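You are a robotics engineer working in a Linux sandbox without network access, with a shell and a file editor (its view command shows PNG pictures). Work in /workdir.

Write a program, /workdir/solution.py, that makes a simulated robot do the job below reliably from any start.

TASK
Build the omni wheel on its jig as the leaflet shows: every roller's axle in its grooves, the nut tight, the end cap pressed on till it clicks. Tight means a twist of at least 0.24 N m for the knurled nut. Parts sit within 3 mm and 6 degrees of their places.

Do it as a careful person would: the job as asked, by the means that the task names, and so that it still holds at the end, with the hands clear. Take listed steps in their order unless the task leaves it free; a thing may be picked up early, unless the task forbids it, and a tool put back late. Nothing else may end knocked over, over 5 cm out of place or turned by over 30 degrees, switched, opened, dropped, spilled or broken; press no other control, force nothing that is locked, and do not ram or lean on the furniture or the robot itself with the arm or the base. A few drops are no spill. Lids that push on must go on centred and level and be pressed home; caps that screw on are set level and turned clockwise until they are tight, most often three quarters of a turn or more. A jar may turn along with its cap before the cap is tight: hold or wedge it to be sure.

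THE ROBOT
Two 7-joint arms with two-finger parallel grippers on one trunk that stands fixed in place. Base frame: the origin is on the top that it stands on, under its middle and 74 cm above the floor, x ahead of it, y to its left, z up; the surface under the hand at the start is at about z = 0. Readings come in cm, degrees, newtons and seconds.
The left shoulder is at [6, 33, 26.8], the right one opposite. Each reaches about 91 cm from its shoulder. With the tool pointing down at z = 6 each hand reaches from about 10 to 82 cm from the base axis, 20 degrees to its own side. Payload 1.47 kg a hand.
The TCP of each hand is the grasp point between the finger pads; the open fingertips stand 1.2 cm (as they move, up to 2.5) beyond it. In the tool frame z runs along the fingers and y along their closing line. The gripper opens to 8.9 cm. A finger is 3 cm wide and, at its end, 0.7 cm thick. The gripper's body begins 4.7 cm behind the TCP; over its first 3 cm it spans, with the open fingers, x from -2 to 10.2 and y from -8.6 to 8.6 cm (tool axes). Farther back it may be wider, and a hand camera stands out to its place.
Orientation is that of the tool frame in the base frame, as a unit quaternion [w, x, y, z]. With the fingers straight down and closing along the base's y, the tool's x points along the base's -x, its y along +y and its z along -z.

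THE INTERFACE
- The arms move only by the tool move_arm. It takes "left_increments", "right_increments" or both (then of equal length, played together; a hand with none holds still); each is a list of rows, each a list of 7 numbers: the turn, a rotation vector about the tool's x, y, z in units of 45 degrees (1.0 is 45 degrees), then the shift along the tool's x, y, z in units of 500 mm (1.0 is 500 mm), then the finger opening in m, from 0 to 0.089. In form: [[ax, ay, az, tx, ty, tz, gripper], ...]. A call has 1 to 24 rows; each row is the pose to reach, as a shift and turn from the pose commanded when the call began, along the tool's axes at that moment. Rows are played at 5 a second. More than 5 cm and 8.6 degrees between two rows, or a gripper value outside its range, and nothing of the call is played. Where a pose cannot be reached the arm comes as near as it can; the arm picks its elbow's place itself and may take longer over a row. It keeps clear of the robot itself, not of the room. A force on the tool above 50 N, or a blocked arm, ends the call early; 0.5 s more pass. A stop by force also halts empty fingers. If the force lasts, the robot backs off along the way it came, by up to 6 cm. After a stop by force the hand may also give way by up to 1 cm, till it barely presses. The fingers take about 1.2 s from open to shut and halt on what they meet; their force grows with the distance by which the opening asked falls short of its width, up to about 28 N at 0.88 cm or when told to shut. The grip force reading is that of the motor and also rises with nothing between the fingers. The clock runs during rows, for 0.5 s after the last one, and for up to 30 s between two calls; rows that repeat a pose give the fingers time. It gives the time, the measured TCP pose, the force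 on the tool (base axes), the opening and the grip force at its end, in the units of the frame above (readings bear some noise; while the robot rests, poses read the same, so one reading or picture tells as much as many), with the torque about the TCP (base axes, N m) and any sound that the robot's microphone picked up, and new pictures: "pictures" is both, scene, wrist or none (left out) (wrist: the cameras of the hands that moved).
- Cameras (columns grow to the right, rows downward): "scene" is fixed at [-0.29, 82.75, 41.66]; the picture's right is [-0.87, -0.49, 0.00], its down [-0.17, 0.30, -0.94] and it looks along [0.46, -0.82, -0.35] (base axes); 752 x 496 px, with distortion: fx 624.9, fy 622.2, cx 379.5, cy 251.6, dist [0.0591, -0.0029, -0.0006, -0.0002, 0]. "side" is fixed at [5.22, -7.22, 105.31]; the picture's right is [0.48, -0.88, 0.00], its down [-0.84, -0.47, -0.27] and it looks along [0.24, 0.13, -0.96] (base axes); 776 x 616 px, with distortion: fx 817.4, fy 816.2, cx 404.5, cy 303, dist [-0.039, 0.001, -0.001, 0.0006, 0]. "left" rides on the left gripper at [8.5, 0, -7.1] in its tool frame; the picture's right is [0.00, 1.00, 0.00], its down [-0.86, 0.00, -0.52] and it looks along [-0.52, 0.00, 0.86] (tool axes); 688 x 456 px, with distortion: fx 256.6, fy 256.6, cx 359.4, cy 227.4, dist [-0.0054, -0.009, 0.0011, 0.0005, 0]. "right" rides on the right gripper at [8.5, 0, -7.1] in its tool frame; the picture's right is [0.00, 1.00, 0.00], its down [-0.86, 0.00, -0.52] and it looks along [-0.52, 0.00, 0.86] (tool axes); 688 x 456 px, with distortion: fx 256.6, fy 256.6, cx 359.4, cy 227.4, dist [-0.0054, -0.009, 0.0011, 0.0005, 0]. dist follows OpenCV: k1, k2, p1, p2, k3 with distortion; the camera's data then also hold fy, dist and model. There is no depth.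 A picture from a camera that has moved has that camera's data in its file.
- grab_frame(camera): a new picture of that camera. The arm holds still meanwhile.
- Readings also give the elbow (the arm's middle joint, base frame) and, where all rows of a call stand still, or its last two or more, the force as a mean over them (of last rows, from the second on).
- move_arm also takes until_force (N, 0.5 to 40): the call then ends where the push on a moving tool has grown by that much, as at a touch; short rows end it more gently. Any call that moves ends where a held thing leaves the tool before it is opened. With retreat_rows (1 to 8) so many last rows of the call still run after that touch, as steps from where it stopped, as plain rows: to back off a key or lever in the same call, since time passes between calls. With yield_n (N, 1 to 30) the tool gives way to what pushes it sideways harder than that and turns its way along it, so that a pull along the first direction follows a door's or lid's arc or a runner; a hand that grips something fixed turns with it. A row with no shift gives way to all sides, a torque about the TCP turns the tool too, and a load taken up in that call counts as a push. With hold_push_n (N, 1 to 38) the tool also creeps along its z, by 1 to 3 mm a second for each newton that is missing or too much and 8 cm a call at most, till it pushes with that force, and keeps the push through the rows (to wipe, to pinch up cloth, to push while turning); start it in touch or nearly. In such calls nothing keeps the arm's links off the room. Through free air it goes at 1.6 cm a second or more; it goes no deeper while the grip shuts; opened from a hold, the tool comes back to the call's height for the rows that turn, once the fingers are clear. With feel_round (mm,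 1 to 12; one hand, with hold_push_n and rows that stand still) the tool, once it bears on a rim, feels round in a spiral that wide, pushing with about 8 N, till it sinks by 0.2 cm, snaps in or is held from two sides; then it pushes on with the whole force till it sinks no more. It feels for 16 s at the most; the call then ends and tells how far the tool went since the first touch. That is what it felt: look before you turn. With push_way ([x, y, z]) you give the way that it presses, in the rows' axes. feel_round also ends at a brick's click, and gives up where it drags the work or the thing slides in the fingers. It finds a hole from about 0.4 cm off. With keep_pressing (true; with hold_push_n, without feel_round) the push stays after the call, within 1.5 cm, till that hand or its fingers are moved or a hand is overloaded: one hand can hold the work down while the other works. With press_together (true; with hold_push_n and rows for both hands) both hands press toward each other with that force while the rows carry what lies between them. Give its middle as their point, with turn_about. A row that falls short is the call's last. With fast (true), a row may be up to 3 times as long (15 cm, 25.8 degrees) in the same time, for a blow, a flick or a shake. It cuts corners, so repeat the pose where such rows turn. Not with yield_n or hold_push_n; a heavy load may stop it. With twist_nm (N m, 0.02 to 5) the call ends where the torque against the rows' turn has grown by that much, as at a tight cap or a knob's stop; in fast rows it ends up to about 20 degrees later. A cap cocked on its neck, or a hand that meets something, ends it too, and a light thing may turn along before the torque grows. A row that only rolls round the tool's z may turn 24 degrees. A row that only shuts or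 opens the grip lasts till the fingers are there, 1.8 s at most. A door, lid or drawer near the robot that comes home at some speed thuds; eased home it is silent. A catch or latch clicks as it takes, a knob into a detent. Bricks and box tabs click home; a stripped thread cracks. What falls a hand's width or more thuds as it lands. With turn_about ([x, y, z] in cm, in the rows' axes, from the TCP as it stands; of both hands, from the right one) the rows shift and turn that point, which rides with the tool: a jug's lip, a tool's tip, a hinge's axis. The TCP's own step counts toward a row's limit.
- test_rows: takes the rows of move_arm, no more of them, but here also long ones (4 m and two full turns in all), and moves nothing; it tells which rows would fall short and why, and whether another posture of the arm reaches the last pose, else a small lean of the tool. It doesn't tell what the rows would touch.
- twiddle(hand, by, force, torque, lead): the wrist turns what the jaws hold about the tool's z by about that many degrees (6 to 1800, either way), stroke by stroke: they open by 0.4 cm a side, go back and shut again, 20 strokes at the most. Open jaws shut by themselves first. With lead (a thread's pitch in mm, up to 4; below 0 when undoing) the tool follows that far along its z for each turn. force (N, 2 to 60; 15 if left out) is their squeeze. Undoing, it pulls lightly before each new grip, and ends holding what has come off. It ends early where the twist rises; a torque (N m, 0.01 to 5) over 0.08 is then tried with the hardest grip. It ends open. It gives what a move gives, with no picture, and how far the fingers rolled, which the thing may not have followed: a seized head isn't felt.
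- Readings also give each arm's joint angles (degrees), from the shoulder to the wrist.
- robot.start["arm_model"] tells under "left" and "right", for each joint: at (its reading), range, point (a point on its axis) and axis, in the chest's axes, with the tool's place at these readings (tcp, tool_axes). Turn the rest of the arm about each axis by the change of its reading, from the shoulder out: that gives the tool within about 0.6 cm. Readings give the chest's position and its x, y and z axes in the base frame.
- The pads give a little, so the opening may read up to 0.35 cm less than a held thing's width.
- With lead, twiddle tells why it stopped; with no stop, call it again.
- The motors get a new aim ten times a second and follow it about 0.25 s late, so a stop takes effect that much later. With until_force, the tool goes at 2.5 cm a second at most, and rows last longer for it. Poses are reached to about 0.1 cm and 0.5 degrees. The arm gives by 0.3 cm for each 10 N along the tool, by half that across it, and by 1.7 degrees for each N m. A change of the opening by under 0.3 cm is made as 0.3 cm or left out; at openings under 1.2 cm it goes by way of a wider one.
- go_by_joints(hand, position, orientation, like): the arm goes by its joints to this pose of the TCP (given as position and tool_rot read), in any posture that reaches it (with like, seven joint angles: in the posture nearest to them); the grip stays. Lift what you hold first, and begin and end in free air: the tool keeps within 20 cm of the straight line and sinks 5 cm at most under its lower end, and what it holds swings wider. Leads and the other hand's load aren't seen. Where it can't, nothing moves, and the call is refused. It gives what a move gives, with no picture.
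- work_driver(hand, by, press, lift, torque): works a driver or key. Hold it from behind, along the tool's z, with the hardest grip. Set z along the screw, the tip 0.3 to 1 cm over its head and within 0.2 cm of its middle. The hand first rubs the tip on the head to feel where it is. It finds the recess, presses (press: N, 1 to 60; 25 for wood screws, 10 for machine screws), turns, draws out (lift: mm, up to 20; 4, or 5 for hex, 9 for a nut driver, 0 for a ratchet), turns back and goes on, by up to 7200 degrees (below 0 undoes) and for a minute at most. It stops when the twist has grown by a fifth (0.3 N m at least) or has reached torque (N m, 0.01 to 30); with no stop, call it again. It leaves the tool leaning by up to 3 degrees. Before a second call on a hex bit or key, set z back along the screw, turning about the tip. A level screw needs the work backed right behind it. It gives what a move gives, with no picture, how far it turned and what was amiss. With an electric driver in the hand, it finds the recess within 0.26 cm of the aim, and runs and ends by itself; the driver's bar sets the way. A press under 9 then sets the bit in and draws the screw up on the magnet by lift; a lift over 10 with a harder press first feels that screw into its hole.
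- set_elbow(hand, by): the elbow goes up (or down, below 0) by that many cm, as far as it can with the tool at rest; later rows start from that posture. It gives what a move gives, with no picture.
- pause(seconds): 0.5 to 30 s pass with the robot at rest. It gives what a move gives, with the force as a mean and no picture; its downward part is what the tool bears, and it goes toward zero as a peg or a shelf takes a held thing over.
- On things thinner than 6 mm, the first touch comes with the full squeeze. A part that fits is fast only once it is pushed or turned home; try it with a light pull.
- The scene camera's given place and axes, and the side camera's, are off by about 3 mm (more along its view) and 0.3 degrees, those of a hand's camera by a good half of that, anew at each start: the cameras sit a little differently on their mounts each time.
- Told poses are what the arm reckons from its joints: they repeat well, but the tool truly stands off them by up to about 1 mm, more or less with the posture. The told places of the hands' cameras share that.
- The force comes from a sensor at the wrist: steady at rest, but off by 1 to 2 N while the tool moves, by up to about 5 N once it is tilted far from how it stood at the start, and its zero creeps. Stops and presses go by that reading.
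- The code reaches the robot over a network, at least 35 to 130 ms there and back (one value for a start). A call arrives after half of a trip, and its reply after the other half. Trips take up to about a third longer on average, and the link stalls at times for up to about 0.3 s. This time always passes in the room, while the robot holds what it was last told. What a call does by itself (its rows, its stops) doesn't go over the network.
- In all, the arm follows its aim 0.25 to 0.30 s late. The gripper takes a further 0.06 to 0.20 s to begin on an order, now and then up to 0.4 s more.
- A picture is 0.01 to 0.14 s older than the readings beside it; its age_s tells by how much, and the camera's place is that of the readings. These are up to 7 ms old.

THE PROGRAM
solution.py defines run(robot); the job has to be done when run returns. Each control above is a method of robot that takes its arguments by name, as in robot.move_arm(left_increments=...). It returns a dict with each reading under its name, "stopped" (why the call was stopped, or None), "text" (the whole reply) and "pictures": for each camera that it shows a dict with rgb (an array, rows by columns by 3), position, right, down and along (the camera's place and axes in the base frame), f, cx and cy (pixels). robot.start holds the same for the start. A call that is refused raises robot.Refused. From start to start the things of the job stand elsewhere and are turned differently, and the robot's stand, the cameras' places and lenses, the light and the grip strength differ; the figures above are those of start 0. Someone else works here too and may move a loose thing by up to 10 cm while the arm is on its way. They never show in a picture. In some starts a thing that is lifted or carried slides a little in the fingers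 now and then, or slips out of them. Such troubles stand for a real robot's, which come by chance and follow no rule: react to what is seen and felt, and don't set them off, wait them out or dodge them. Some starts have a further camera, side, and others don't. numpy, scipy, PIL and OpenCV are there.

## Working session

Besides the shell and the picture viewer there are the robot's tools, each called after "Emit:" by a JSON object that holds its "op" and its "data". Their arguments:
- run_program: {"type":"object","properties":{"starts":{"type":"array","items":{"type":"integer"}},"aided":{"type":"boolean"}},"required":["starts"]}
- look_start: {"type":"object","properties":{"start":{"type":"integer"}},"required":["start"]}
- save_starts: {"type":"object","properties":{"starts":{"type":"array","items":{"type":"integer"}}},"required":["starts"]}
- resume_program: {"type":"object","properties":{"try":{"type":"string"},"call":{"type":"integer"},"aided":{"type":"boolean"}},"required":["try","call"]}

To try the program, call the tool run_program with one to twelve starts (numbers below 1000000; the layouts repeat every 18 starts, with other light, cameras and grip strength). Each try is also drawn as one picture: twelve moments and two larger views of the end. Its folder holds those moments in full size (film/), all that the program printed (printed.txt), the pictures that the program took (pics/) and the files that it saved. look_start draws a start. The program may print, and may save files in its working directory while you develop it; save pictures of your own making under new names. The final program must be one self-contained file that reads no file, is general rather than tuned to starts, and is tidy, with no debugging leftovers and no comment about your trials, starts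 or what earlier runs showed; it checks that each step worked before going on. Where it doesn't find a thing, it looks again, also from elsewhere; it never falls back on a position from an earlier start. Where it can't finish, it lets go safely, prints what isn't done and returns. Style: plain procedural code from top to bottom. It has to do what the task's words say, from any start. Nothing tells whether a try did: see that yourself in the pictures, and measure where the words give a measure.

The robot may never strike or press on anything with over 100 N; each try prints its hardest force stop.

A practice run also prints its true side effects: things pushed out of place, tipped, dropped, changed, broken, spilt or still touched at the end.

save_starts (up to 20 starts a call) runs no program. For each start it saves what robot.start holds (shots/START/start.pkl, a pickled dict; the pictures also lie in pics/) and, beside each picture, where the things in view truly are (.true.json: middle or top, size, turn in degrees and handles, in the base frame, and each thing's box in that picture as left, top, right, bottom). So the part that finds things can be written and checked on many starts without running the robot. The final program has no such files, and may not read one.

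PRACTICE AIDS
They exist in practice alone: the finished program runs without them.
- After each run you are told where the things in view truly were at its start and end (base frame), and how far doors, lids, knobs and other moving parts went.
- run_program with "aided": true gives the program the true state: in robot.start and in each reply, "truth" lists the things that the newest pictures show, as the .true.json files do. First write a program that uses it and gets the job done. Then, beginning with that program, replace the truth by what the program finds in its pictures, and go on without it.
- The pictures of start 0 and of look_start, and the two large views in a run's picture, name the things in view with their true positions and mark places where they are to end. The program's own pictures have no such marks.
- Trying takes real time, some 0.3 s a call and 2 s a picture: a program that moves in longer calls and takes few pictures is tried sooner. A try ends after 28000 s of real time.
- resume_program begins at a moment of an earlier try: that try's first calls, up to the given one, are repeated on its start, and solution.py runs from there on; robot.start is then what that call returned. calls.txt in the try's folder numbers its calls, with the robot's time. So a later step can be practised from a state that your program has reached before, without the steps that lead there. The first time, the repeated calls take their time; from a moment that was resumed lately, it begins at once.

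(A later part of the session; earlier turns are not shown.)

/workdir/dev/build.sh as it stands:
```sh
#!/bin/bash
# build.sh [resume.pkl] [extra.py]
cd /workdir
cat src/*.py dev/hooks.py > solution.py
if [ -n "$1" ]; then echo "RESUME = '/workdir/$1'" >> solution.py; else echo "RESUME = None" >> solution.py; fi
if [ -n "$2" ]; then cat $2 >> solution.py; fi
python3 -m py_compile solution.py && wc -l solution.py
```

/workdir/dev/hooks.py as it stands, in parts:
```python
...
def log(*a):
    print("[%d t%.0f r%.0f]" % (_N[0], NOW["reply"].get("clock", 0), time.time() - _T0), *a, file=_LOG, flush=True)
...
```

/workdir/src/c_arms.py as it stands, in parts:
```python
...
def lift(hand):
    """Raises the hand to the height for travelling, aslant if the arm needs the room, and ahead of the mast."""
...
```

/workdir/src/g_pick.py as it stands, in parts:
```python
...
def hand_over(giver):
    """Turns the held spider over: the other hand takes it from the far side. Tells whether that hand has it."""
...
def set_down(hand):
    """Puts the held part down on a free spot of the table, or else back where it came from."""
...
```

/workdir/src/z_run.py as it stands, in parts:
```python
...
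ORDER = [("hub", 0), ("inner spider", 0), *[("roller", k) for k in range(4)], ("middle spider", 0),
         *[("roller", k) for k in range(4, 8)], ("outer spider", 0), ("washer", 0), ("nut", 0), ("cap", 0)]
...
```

```bash
cd /workdir && cat > dev/x_flip3.py <<'EOF'

_build_wheel = build_wheel
def build_wheel():
    hand = "left"
    lift(hand)
    ok = hand_over(hand)
    log("handed", ok)
    if ok:
        hand = "right"
        ok = hand_over(hand)
        log("handed back", ok)
        hand = "left" if ok else "right"
    set_down(hand)
    ORDER[2:] = []
    _build_wheel()
EOF
dev/build.sh runs/048_start247/d139_grooves.pkl dev/x_flip3.py
```

```text
2024 solution.py
```

Emit:
{"op": "resume_program", "data": {"try": "048_start247", "call": 139, "aided": true}}

```text
start 247: the program ran to its end; ended at 1066 s after 1197 calls; force stops 0; side effects: none; picture: runs/050_start247/film.png
truly, at the start (base frame, cm): drive hub middle [36.6, -0.7, 4.5], turned -62.0 degrees; inner spider middle [5.9, -16.6, 0.8], turned 46.0 degrees; middle spider middle [34.2, -14.2, 1.5], turned -91.0 degrees; outer spider middle [43.4, -31.9, 0.5], turned -126.0 degrees; clamp washer middle [39.1, 17.1, 1.2], turned -74.0 degrees; roller middle [21.0, 26.7, 2.0], turned -88.0 degrees; roller middle [21.2, 22.1, 2.0], turned -88.0 degrees; roller middle [12.2, 7.2, 1.4], turned -101.0 degrees; roller middle [21.5, 12.9, 2.0], turned -88.0 degrees; roller middle [30.9, 28.7, 2.0], turned -93.0 degrees; roller middle [9.0, 18.9, 1.4], turned 137.0 degrees; roller middle [16.0, 2.1, 1.4], turned 91.0 degrees; roller middle [19.2, -12.1, 1.4], turned -87.0 degrees; knurled nut middle [40.2, 29.9, 0.7], turned -126.0 degrees; end cap middle [9.3, -2.9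, 0.8], turned -63.0 degrees; washer rest middle [39.1, 17.1, 0.9], turned -74.0 degrees
truly, at the end (base frame, cm): drive hub middle [24.0, 0.5, 7.3], turned -90.0 degrees; inner spider middle [24.0, 0.5, 4.2], turned 0.0 degrees; middle spider middle [34.2, -14.2, 1.5], turned -91.0 degrees; outer spider middle [43.4, -31.9, 0.5], turned -126.0 degrees; clamp washer middle [39.2, 17.1, 1.2], turned -74.0 degrees; roller middle [21.0, 26.7, 2.0], turned -88.0 degrees; roller middle [21.2, 22.1, 2.0], turned -88.0 degrees; roller middle [12.2, 7.2, 1.4], turned -101.0 degrees; roller middle [21.5, 12.9, 2.0], turned -88.0 degrees; roller middle [30.9, 28.7, 2.0], turned -93.0 degrees; roller middle [9.0, 18.9, 1.4], turned 137.0 degrees; roller middle [36.8, 4.4, 1.4], turned -132.0 degrees; roller middle [19.2, -12.1, 1.4], turned -87.0 degrees; knurled nut middle [40.2, 29.9, 0.7], turned -126.0 degrees; end cap middle [9.3, -2.9, 0.8], turned -63.0 degrees; roller holder middle [30.5, 21.8, 1.1], turned -93.0 degrees
The inner spider has slipped out of the fingers; looking for it.
The wheel is built.
```

```bash
cd /workdir && grep -v "      aim" runs/050_start247/log.txt | cut -c1-260 | head -120
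```

```text
[139 t324 r1] [('jig', '(23.98 0.51 -0.00 y0.1 t0.0)'), ('tray', '(30.48 21.82 0.00 y86.8 t0.0)'), ('tray', '(21.22 19.81 -0.00 y92.1 t0.0)'), ('middle spider', '(34.17 -14.16 0.00 y-1.4 t0.0)'), ('outer spider', '(43.43 -31.83 0.00 y53.6 t0.0)'), ('roller', '
[139 t324 r1] NOTE ahead of the mast left [20.    6.19 20.  ] 2.2866310920387254
[145 t338 r16]   hand-over [ 0.09  0.01  0.04  0.17 -0.03 -0.25] merit 0.69 | true-est [-0.04  0.02  0.03] dyaw 14.8 tilt 90
[147 t341 r19]   there [ 0.03 -0.02  0.01 -0.16  0.06  0.22] F [2.9, 2.7, -2.7] M [0.39, 0.01, 0.43] w 6.40
[148 t343 r21]   gripped F [1.9, 2.1, -2.6] M [0.37, 0.02, 0.44] w 4.80 F [1.7, 0.4, -0.5] M [0.0, 0.06, -0.12] w 4.80
[153 t350 r28] handed True
[156 t362 r39]       NOTE posture go_by_joints left [  97.   -66.1  -78.5  119.5 -152.   -51.4   -2.9] gap 10.6 asked [-104.   88.  116.  149.   12.   43. -163.]
[159 t365 r44]   hand-over [ 0.   -0.01  0.02 -0.24 -0.01  0.22] merit 0.74 | true-est [-0.02  0.06  0.01] dyaw -0.4 tilt 90
[161 t369 r47]   there [ 0.03  0.01 -0.02 -0.1   0.15  0.01] F [1.2, -0.2, -0.3] M [-0.04, 0.06, -0.18] w 6.45
[162 t371 r49]   gripped F [0.0, 0.2, -0.5] M [-0.07, 0.09, -0.15] w 4.80 F [3.8, 1.5, -2.6] M [0.37, -0.01, 0.41] w 4.75
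[167 t378 r56] handed back True
[167 t378 r56]   spot [ 22. -22.   0.] cost 9
[168 t382 r59] go over: making room left 25 0
[169 t389 r66]       REFUSED go_by_joints it found no way there; nothing moved
[170 t390 r67]       REFUSED go_by_joints it found no way there; nothing moved
[171 t391 r68]       REFUSED go_by_joints it found no way there; nothing moved
[172 t392 r69]       REFUSED go_by_joints it found no way there; nothing moved
[173 t393 r70]       REFUSED go_by_joints it found no way there; nothing moved
[173 t393 r70] travel: detour left [ 101.   -66.1  -78.3  122.1 -149.9  -44.9   -5.1]
[173 t393 r70]       REFUSED go_by_joints it found no way there; nothing moved
[173 t393 r71]       REFUSED go_by_joints it found no way there; nothing moved
[173 t393 r71]       REFUSED go_by_joints it found no way there; nothing moved
[173 t393 r71]       REFUSED go_by_joints it found no way there; nothing moved
[173 t393 r71] go over: making room left 20 20
[174 t400 r78]       REFUSED go_by_joints it found no way there; nothing moved
[175 t401 r79]       REFUSED go_by_joints it found no way there; nothing moved
[176 t402 r81]       REFUSED go_by_joints it found no way there; nothing moved
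[177 t403 r81]       REFUSED go_by_joints it found no way there; nothing moved
[178 t404 r82]       REFUSED go_by_joints it found no way there; nothing moved
[178 t404 r82] travel: detour left [ 101.   -66.1  -78.3  122.1 -149.9  -44.9   -5.1]
[178 t404 r83]       REFUSED go_by_joints it found no way there; nothing moved
[178 t404 r83]       REFUSED go_by_joints it found no way there; nothing moved
[178 t404 r83]       REFUSED go_by_joints it found no way there; nothing moved
[178 t404 r84]       REFUSED go_by_joints it found no way there; nothing moved
[178 t404 r84] go over: making room left 25 25
[179 t406 r85]       REFUSED go_by_joints it found no way there; nothing moved
[180 t407 r86]       REFUSED go_by_joints it found no way there; nothing moved
[181 t408 r87]       REFUSED go_by_joints it found no way there; nothing moved
[182 t409 r88]       REFUSED go_by_joints it found no way there; nothing moved
[183 t410 r89]       REFUSED go_by_joints it found no way there; nothing moved
[183 t410 r89]   spot [ 22. -22.   0.] cost 10
[183 t410 r90] go over: making room left 25 0
[184 t412 r92]       REFUSED go_by_joints it found no way there; nothing moved
[185 t413 r93]       REFUSED go_by_joints it found no way there; nothing moved
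[186 t414 r95]       REFUSED go_by_joints it found no way there; nothing moved
[187 t415 r96]       REFUSED go_by_joints it found no way there; nothing moved
[188 t416 r97]       REFUSED go_by_joints it found no way there; nothing moved
[188 t416 r97] travel: detour left [ 101.   -66.1  -78.3  122.1 -149.9  -44.9   -5.1]
[188 t416 r97]       REFUSED go_by_joints it found no way there; nothing moved
[188 t416 r97]       REFUSED go_by_joints it found no way there; nothing moved
[188 t416 r98]       REFUSED go_by_joints it found no way there; nothing moved
[188 t416 r98]       REFUSED go_by_joints it found no way there; nothing moved
[188 t416 r98] go over: making room left 20 20
[189 t418 r100]       REFUSED go_by_joints it found no way there; nothing moved
[190 t419 r101]       REFUSED go_by_joints it found no way there; nothing moved
[191 t420 r102]       REFUSED go_by_joints it found no way there; nothing moved
[192 t421 r103]       REFUSED go_by_joints it found no way there; nothing moved
[193 t422 r104]       REFUSED go_by_joints it found no way there; nothing moved
[193 t422 r104] travel: detour left [ 101.   -66.1  -78.3  122.1 -149.9  -44.9   -5.1]
[193 t422 r104]       REFUSED go_by_joints it found no way there; nothing moved
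[193 t422 r105]       REFUSED go_by_joints it found no way there; nothing moved
[193 t422 r105]       REFUSED go_by_joints it found no way there; nothing moved
[193 t422 r105]       REFUSED go_by_joints it found no way there; nothing moved
[193 t422 r105] go over: making room left 25 25
[194 t424 r106]       REFUSED go_by_joints it found no way there; nothing moved
[195 t424 r107]       REFUSED go_by_joints it found no way there; nothing moved
[196 t425 r108]       REFUSED go_by_joints it found no way there; nothing moved
[197 t426 r109]       REFUSED go_by_joints it found no way there; nothing moved
[198 t427 r110]       REFUSED go_by_joints it found no way there; nothing moved
[198 t427 r111]   spot [ 17. -22.   0.] cost 46
[198 t427 r111] go over: making room left 25 0
[199 t435 r119]       REFUSED go_by_joints it found no way there; nothing moved
[200 t436 r121]       REFUSED go_by_joints it found no way there; nothing moved
[201 t437 r122]       REFUSED go_by_joints it found no way there; nothing moved
[202 t438 r124]       REFUSED go_by_joints it found no way there; nothing moved
[203 t439 r125]       REFUSED go_by_joints it found no way there; nothing moved
[203 t439 r125] travel: detour left [ 101.   -66.1  -78.3  122.1 -149.9  -44.9   -5.1]
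[203 t439 r125]       REFUSED go_by_joints it found no way there; nothing moved
[203 t439 r126]       REFUSED go_by_joints it found no way there; nothing moved
[203 t439 r126]       REFUSED go_by_joints it found no way there; nothing moved
[203 t439 r126]       REFUSED go_by_joints it found no way there; nothing moved
[203 t439 r126] go over: making room left 20 20
[204 t447 r133]       REFUSED go_by_joints it found no way there; nothing moved
[205 t448 r134]       REFUSED go_by_joints it found no way there; nothing moved
[206 t449 r135]       REFUSED go_by_joints it found no way there; nothing moved
[207 t450 r136]       REFUSED go_by_joints it found no way there; nothing moved
[208 t451 r137]       REFUSED go_by_joints it found no way there; nothing moved
[208 t451 r137] travel: detour left [ 101.   -66.1  -78.3  122.1 -149.9  -44.9   -5.1]
[208 t451 r138]       REFUSED go_by_joints it found no way there; nothing moved
[208 t451 r138]       REFUSED go_by_joints it found no way there; nothing moved
[208 t451 r138]       REFUSED go_by_joints it found no way there; nothing moved
[208 t451 r139]       REFUSED go_by_joints it found no way there; nothing moved
[208 t451 r139] go over: making room left 25 25
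[209 t452 r140]       REFUSED go_by_joints it found no way there; nothing moved
[210 t453 r141]       REFUSED go_by_joints it found no way there; nothing moved
[211 t454 r142]       REFUSED go_by_joints it found no way there; nothing moved
[212 t455 r143]       REFUSED go_by_joints it found no way there; nothing moved
[213 t456 r143]       REFUSED go_by_joints it found no way there; nothing moved
[213 t456 r144]   spot [ 17. -22.   0.] cost 34
[213 t456 r144] go over: making room left 25 0
[214 t464 r151]       REFUSED go_by_joints it found no way there; nothing moved
[215 t464 r152]       REFUSED go_by_joints it found no way there; nothing moved
[216 t466 r153]       REFUSED go_by_joints it found no way there; nothing moved
[217 t466 r154]       REFUSED go_by_joints it found no way there; nothing moved
[218 t468 r155]       REFUSED go_by_joints it found no way there; nothing moved
[218 t468 r155] travel: detour left [ 101.   -66.1  -78.3  122.1 -149.9  -44.9   -5.1]
[218 t468 r156]       REFUSED go_by_joints it found no way there; nothing moved
[218 t468 r156]       REFUSED go_by_joints it found no way there; nothing moved
[218 t468 r156]       REFUSED go_by_joints it found no way there; nothing moved
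[218 t468 r156]       REFUSED go_by_joints it found no way there; nothing moved
[218 t468 r156] go over: making room left 20 20
[219 t475 r163]       REFUSED go_by_joints it found no way there; nothing moved
[220 t476 r164]       REFUSED go_by_joints it found no way there; nothing moved
[221 t477 r164]       REFUSED go_by_joints it found no way there; nothing moved
[222 t478 r165]       REFUSED go_by_joints it found no way there; nothing moved
[223 t479 r166]       REFUSED go_by_joints it found no way there; nothing moved
[223 t479 r166] travel: detour left [ 101.   -66.1  -78.3  122.1 -149.9  -44.9   -5.1]
[223 t479 r167]       REFUSED go_by_joints it found no way there; nothing moved
[223 t479 r167]       REFUSED go_by_joints it found no way there; nothing moved
[223 t479 r167]       REFUSED go_by_joints it found no way there; nothing moved
```

View /workdir/runs/050_start247/film.png

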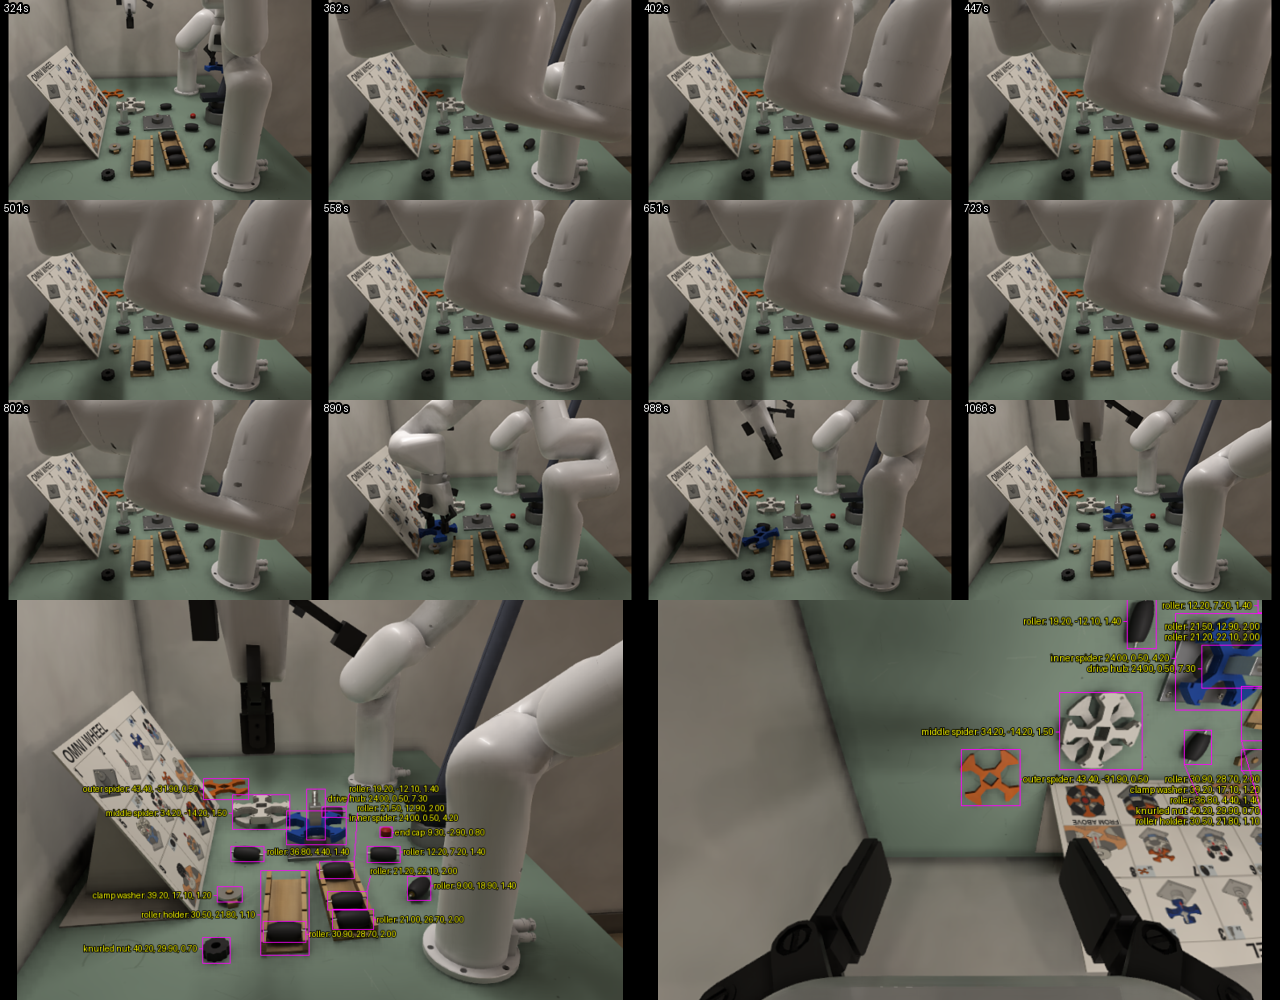

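```bash
cd /workdir && head -30 runs/050_start247/joints.txt; for s in 248 249 250; do echo == $s; grep -n "hand-over\|NOTE\|REFUSED" runs/048_start$s/log.txt | cut -c1-220 | head -20; done; grep -v "      aim\|REFUSED" runs/050_start247/log.txt | cut -c1-260 | tail -90 | head -60
```

```text
140 move_arm left -52.2 57.5 126.9 147.3 -43.2 79.9 -23.1 gap 10.6 off 0 
141 go_by_joints left -110.0 65.2 122.8 148.6 45.3 46.3 -97.8 gap 10.6 off 3 
142 go_by_joints right -26.2 -22.6 4.7 142.1 80.7 110.0 148.5 gap 10.6 off 1 
143 move_arm left -79.7 59.6 124.0 144.5 64.2 20.1 -111.6 gap 10.6 off 0 
144 move_arm right -19.2 -27.4 13.6 145.7 92.4 99.4 150.8 gap 10.6 off 0 
146 move_arm right -16.7 -27.7 16.9 145.6 96.4 95.5 151.2 gap 10.6 off 0 
147 move_arm right -16.4 -27.8 21.1 145.1 100.1 92.7 151.5 gap 10.6 off 0 
148 move_arm right -16.4 -27.8 21.1 145.1 100.1 92.7 151.6 gap 10.6 off 0 
149 move_arm left -79.6 59.7 123.9 144.5 64.2 20.0 -111.7 gap 10.6 off 0 
150 move_arm left -84.8 60.6 124.6 146.2 61.1 23.4 -108.9 gap 10.6 off 0 
151 move_arm left -87.2 57.8 129.4 142.5 59.8 25.8 -102.0 gap 10.6 off 0 
152 move_arm left -106.5 64.0 128.2 145.3 47.3 43.1 -93.3 gap 10.6 off 0 
153 move_arm right -22.4 -25.2 8.0 144.4 85.7 105.1 149.6 gap 10.6 off 0 
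154 go_by_joints left -104.4 68.7 140.9 130.6 -38.1 108.1 -134.5 gap 10.6 off 3 
155 go_by_joints right -13.8 -25.0 0.9 144.1 84.0 101.7 60.4 gap 10.6 off 0 
156 go_by_joints left 97.0 -66.1 -78.5 119.5 -152.0 -51.4 -2.9 gap 10.6 off 201 
157 move_arm right -3.0 -24.8 17.4 143.0 102.5 82.3 60.8 gap 10.6 off 0 
158 move_arm left 106.9 -64.9 -78.6 122.3 -147.7 -39.5 -6.8 gap 10.6 off 0 
160 move_arm left 111.0 -65.4 -78.7 123.2 -146.1 -34.4 -8.6 gap 10.6 off 0 
161 move_arm left 115.2 -66.2 -78.6 122.6 -146.9 -30.5 -8.1 gap 10.6 off 0 
162 move_arm left 115.1 -66.1 -78.5 122.6 -146.8 -30.6 -8.0 gap 10.6 off 0 
163 move_arm right -2.9 -25.0 17.4 143.0 102.6 82.3 60.8 gap 10.6 off 0 
164 move_arm right -4.0 -25.9 14.7 144.1 100.1 85.0 61.1 gap 10.6 off 0 
165 move_arm right -3.7 -28.2 13.8 140.4 99.2 84.7 67.3 gap 10.6 off 0 
166 move_arm left 101.0 -66.1 -78.3 122.1 -149.9 -44.9 -5.1 gap 10.6 off 0 
167 move_arm right -9.0 -28.3 0.4 141.1 86.9 98.1 66.9 gap 10.6 off 0 
168 go_by_joints right -37.3 -45.2 21.1 134.5 14.9 88.8 157.6 gap 8.9 off 1 
169 go_by_joints right 28.6 -46.5 -4.6 91.8 -18.5 96.5 -164.3 gap 4.7 off 1 
170 go_by_joints right 28.5 -46.5 -4.6 91.8 -18.5 96.5 -164.2 gap 4.7 off 0 
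171 go_by_joints right 28.5 -46.5 -4.6 91.8 -18.5 96.5 -164.2 gap 4.7 off 0 
== 248
103:[103 t213 r263]   hand-over [-0.    0.06 -0.    0.45 -0.34 -0.52] merit 0.63 | true-est [ 0.01 -0.07  0.02] dyaw 27.1 tilt 90
129:[155 t321 r372]   hand-over [-0.02 -0.27  0.05  1.17 -0.31 -0.62] merit 0.44 
168:[219 t422 r476]   hand-over [-0.    0.08 -0.02  0.33 -0.32 -0.47] merit 0.72 | true-est [-0.01 -0.12  0.08] dyaw 19.8 tilt 90
206:[293 t538 r608]   hand-over [-0.    0.43  0.   -0.64 -0.13  0.19] merit 0.68 | true-est [ 0.08 -0.02 -0.  ] dyaw 9.6 tilt 90
== 249
98:[99 t220 r270]       REFUSED go_by_joints it found no way there; nothing moved
99:[99 t220 r270]       REFUSED go_by_joints it found no way there; nothing moved
100:[104 t232 r286]   hand-over [ 0.07 -0.07  0.    0.04  0.   -0.57] merit 0.66 | true-est [-0.05  0.    0.01] dyaw -44.3 tilt 90
115:[136 t292 r345]   hand-over [-0.02  0.5  -0.    0.44 -0.11  0.23] merit 0.50 | true-est [ 0.04 -0.39  0.01] dyaw -0.2 tilt 90
153:[200 t400 r455]   hand-over [ 0.03  0.05  0.02  0.04 -0.04 -0.05] merit 0.79 | true-est [-0.02 -0.06 -0.03] dyaw 14.9 tilt 90
192:[275 t522 r595]   hand-over [-0.    0.16 -0.   -0.38 -0.28 -0.1 ] merit 0.78 | true-est [ 0.01 -0.07  0.  ] dyaw -41.6 tilt 90
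== 250
119:[125 t270 r310]   hand-over [-0.05 -0.03 -0.04 -0.11  0.22  0.13] merit 0.65 | true-est [-0.03  0.04  0.05] dyaw 34.0 tilt 90
134:[157 t327 r365]   hand-over [ 0.08  0.42  0.03  0.48 -0.25 -0.13] merit 0.48 
181:[224 t440 r479]   hand-over [ 0.07  0.02  0.04 -0.44 -0.36 -0.26] merit 0.80 | true-est [-0.05  0.02 -0.04] dyaw 12.3 tilt 90
222:[295 t543 r606]       REFUSED go_by_joints it found no way there; nothing moved
223:[295 t543 r607]       REFUSED go_by_joints it found no way there; nothing moved
224:[295 t543 r607]       REFUSED go_by_joints it found no way there; nothing moved
225:[300 t558 r619]   hand-over [-0.08 -0.11 -0.06 -0.22  0.14  0.2 ] merit 0.76 | true-est [0.05 0.13 0.07] dyaw 23.9 tilt 90
[518 t827 r564] travel: detour left [ 101.   -66.1  -78.3  122.1 -149.8  -45.    -5.1]
[518 t827 r566] go over: making room left 20 20
[523 t832 r570] travel: detour left [ 101.   -66.1  -78.3  122.1 -149.8  -45.    -5.1]
[523 t832 r571] go over: making room left 25 25
[528 t838 r576]   spot [52. 42.  0.] cost 10
[528 t838 r577] go over: making room left 9 9
[533 t843 r582] travel: detour left [ 101.   -66.1  -78.3  122.1 -149.8  -45.    -5.1]
[533 t843 r583] go over: making room left 20 20
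[538 t848 r588] travel: detour left [ 101.   -66.1  -78.3  122.1 -149.8  -45.    -5.1]
[538 t848 r589] go over: making room left 25 25
[543 t854 r593]   spot [52. 42.  0.] cost 10
[543 t854 r594] go over: making room left 0 0
[543 t854 r594] travel: detour left [ 101.   -66.1  -78.3  122.1 -149.8  -45.    -5.1]
[543 t854 r595] go over: making room left 20 20
[548 t859 r599] travel: detour left [ 101.   -66.1  -78.3  122.1 -149.8  -45.    -5.1]
[548 t859 r600] go over: making room left 25 25
[553 t864 r604]   spot [ -3.11 -12.39   0.  ] cost 0
[553 t864 r604] go over: making room left 13 0
[553 t864 r605] travel: detour left [ 101.   -66.1  -78.3  122.1 -149.8  -45.    -5.1]
[553 t864 r606] go over: making room left 20 20
[558 t870 r611] travel: detour left [ 101.   -66.1  -78.3  122.1 -149.8  -45.    -5.1]
[558 t870 r612] go over: making room left 25 25
[565 t890 r628]   grip [-0.01  0.03  0.03 -0.22  0.03  0.06] merit 0.80 0 | true-est [ 0.12  0.03 -0.05] dyaw -0.1 tilt 0
[566 t893 r630]       move_arm stopped=stopped in row 8 (left hand): the force on the tool changed by as much as was asked; the commanded pose now lies on the row's line, as far along as the tool got | stopped in row 8 (left hand): the force on the tool change
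[566 t893 r630]   set down [ 0.11 -0.    2.33  0.15  0.09 -0.09] F [0.9, -0.2, 0.9] M [0.02, 0.13, 0.01] w 4.75
[569 t897 r633] checkpoint step1
[569 t897 r633]   turn in seat left hub 0 cost 7 gap 1.75
[569 t897 r633]   turn in seat right hub 0 cost 3 gap 1.75
[569 t897 r634] plan hub (36.58 -0.72 0.00 y27.1 t0.0) cost 10 right (array([ 0. , -0. ,  5.3]), array([90.,  0.,  0.]), 3.77, '')
[577 t909 r643] pick (36.58 -0.72 0.00 y27.1 t0.0) -> (36.56 -0.68 0.00 y27.2 t0.0) merit 0.67 | true-est [ 0.04 -0.02 -0.03] dyaw 0.8 tilt 0
[580 t915 r647] gripped F [-0.6, 0.1, 1.2] M [-0.02, -0.1, -0.01] w 2.20 25.4 [-0.    0.02 -0.   -0.06 -0.1  -0.08]
[582 t918 r650]   turn in seat right hub 0 cost 2 gap 1.75
[585 t923 r655]   grip [ 0.01  0.01 -0.02 -0.54  1.47  0.7 ] merit 0.78 0 | true-est [-0.01 -0.12  0.02] dyaw 0.7 tilt 0
[585 t923 r655]   wheel [-0.03 -0.03 -0.  ] top [-0.03 -0.03 -0.  ] 
[588 t926 r659]   grip [-0.02 -0.01 -0.    0.05 -0.1   0.05] merit 0.72 0 | true-est [ 0.03 -0.16 -0.05] dyaw 0.7 tilt 2
[588 t926 r659]   wheel [-0.   -0.02 -0.  ] top [-0.   -0.02 -0.  ] 
[590 t928 r661]   miss [-0.02  0.   -0.03 -0.1   0.24 -0.12]
[591 t934 r665]       move_arm stopped=stopped in row 23 (right hand): the force on the tool changed by as much as was asked; the commanded pose now lies on the row's line, as far along as the tool got | stopped in row 23 (right hand): the force on the tool ch
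[591 t934 r665]   lowered to 0.11 True F [-0.2, 1.0, 1.0] M [0.01, -0.03, -0.01] w 2.20
[598 t941 r670]   wheel [0.01 0.01 0.  ] top [0.01 0.01 0.  ] 
[598 t941 r670]   placed [-0.    0.05 -0.01  0.15 -0.05 -0.21] merit 0.69 | true-est [ 0.05 -0.01 -0.02] dyaw 1.1 tilt 0
[598 t941 r670] checkpoint step2
[598 t941 r670]   turn in seat left inner spider 0 cost 41 gap -0.06
[598 t941 r671]   turn in seat right inner spider 0 cost 32 gap -0.06
[598 t941 r671] plan inner spider (37.96 13.88 0.00 y55.2 t0.0) cost 22 right (array([ 0. , -0. ,  2.8]), array([180.,   0.,   0.]), 5.64, '')
[606 t951 r680] pick (37.96 13.88 0.00 y55.2 t0.0) -> (37.72 13.71 0.00 y54.2 t0.0) merit 0.17 | true-est [ 0.08 -0.41  1.27] dyaw -2.2 tilt 12
[606 t951 r680] LOST inner spider (37.72 13.71 0.00 y54.2 t0.0)
[606 t951 r683] detect inner spider (37.55 13.33 1.30 y52.0 t12.2) score 1.31 merit 0.70
[606 t951 r684] detect inner spider (37.55 13.33 1.30 y52.0 t12.2) score 1.15 merit 0.70
[606 t951 r686] detect inner spider (36.13 16.90 1.00 y-3.0 t0.0) score 0.43 merit 0.11
[606 t951 r688] detect inner spider (36.28 16.52 0.00 y4.5 t0.0) score 0.42 merit 0.08
[606 t951 r689] detect inner spider (35.18 11.26 -0.00 y21.9 t0.0) score 0.41 merit 0.06
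[606 t951 r689] accept inner spider (37.55 13.33 1.30 y52.0 t12.2) 0.92
[606 t951 r689] checkpoint step2
[606 t951 r689]   turn in seat left inner spider 0 cost 41 gap -0.06
[606 t951 r690]   turn in seat right inner spider 0 cost 34 gap -0.06
[606 t951 r690] plan inner spider (37.55 13.33 1.30 y52.0 t12.2) cost 9 right (array([ 0. , -0. ,  2.8]), array([180.,   0.,   0.]), 6.44, '')
[610 t966 r698] pick (37.55 13.33 1.30 y52.0 t12.2) -> (37.57 13.34 1.30 y51.9 t12.2) merit 0.83 | true-est [ 0.07  0.01 -0.  ] dyaw 0.1 tilt 12
[613 t972 r701] gripped F [-1.0, 0.4, 0.4] M [-0.07, -0.14, 0.01] w 4.80 27.7 [-0.02  0.03  0.01  0.06 -0.12  0.1 ]
[614 t973 r702]       move_arm stopped=stopped in row 3 (right hand): the held thing left the tool; the commanded pose is now the measured one | stopped in row 3 (right hand): the held thing left the tool; the commanded pose is now the measured one
```

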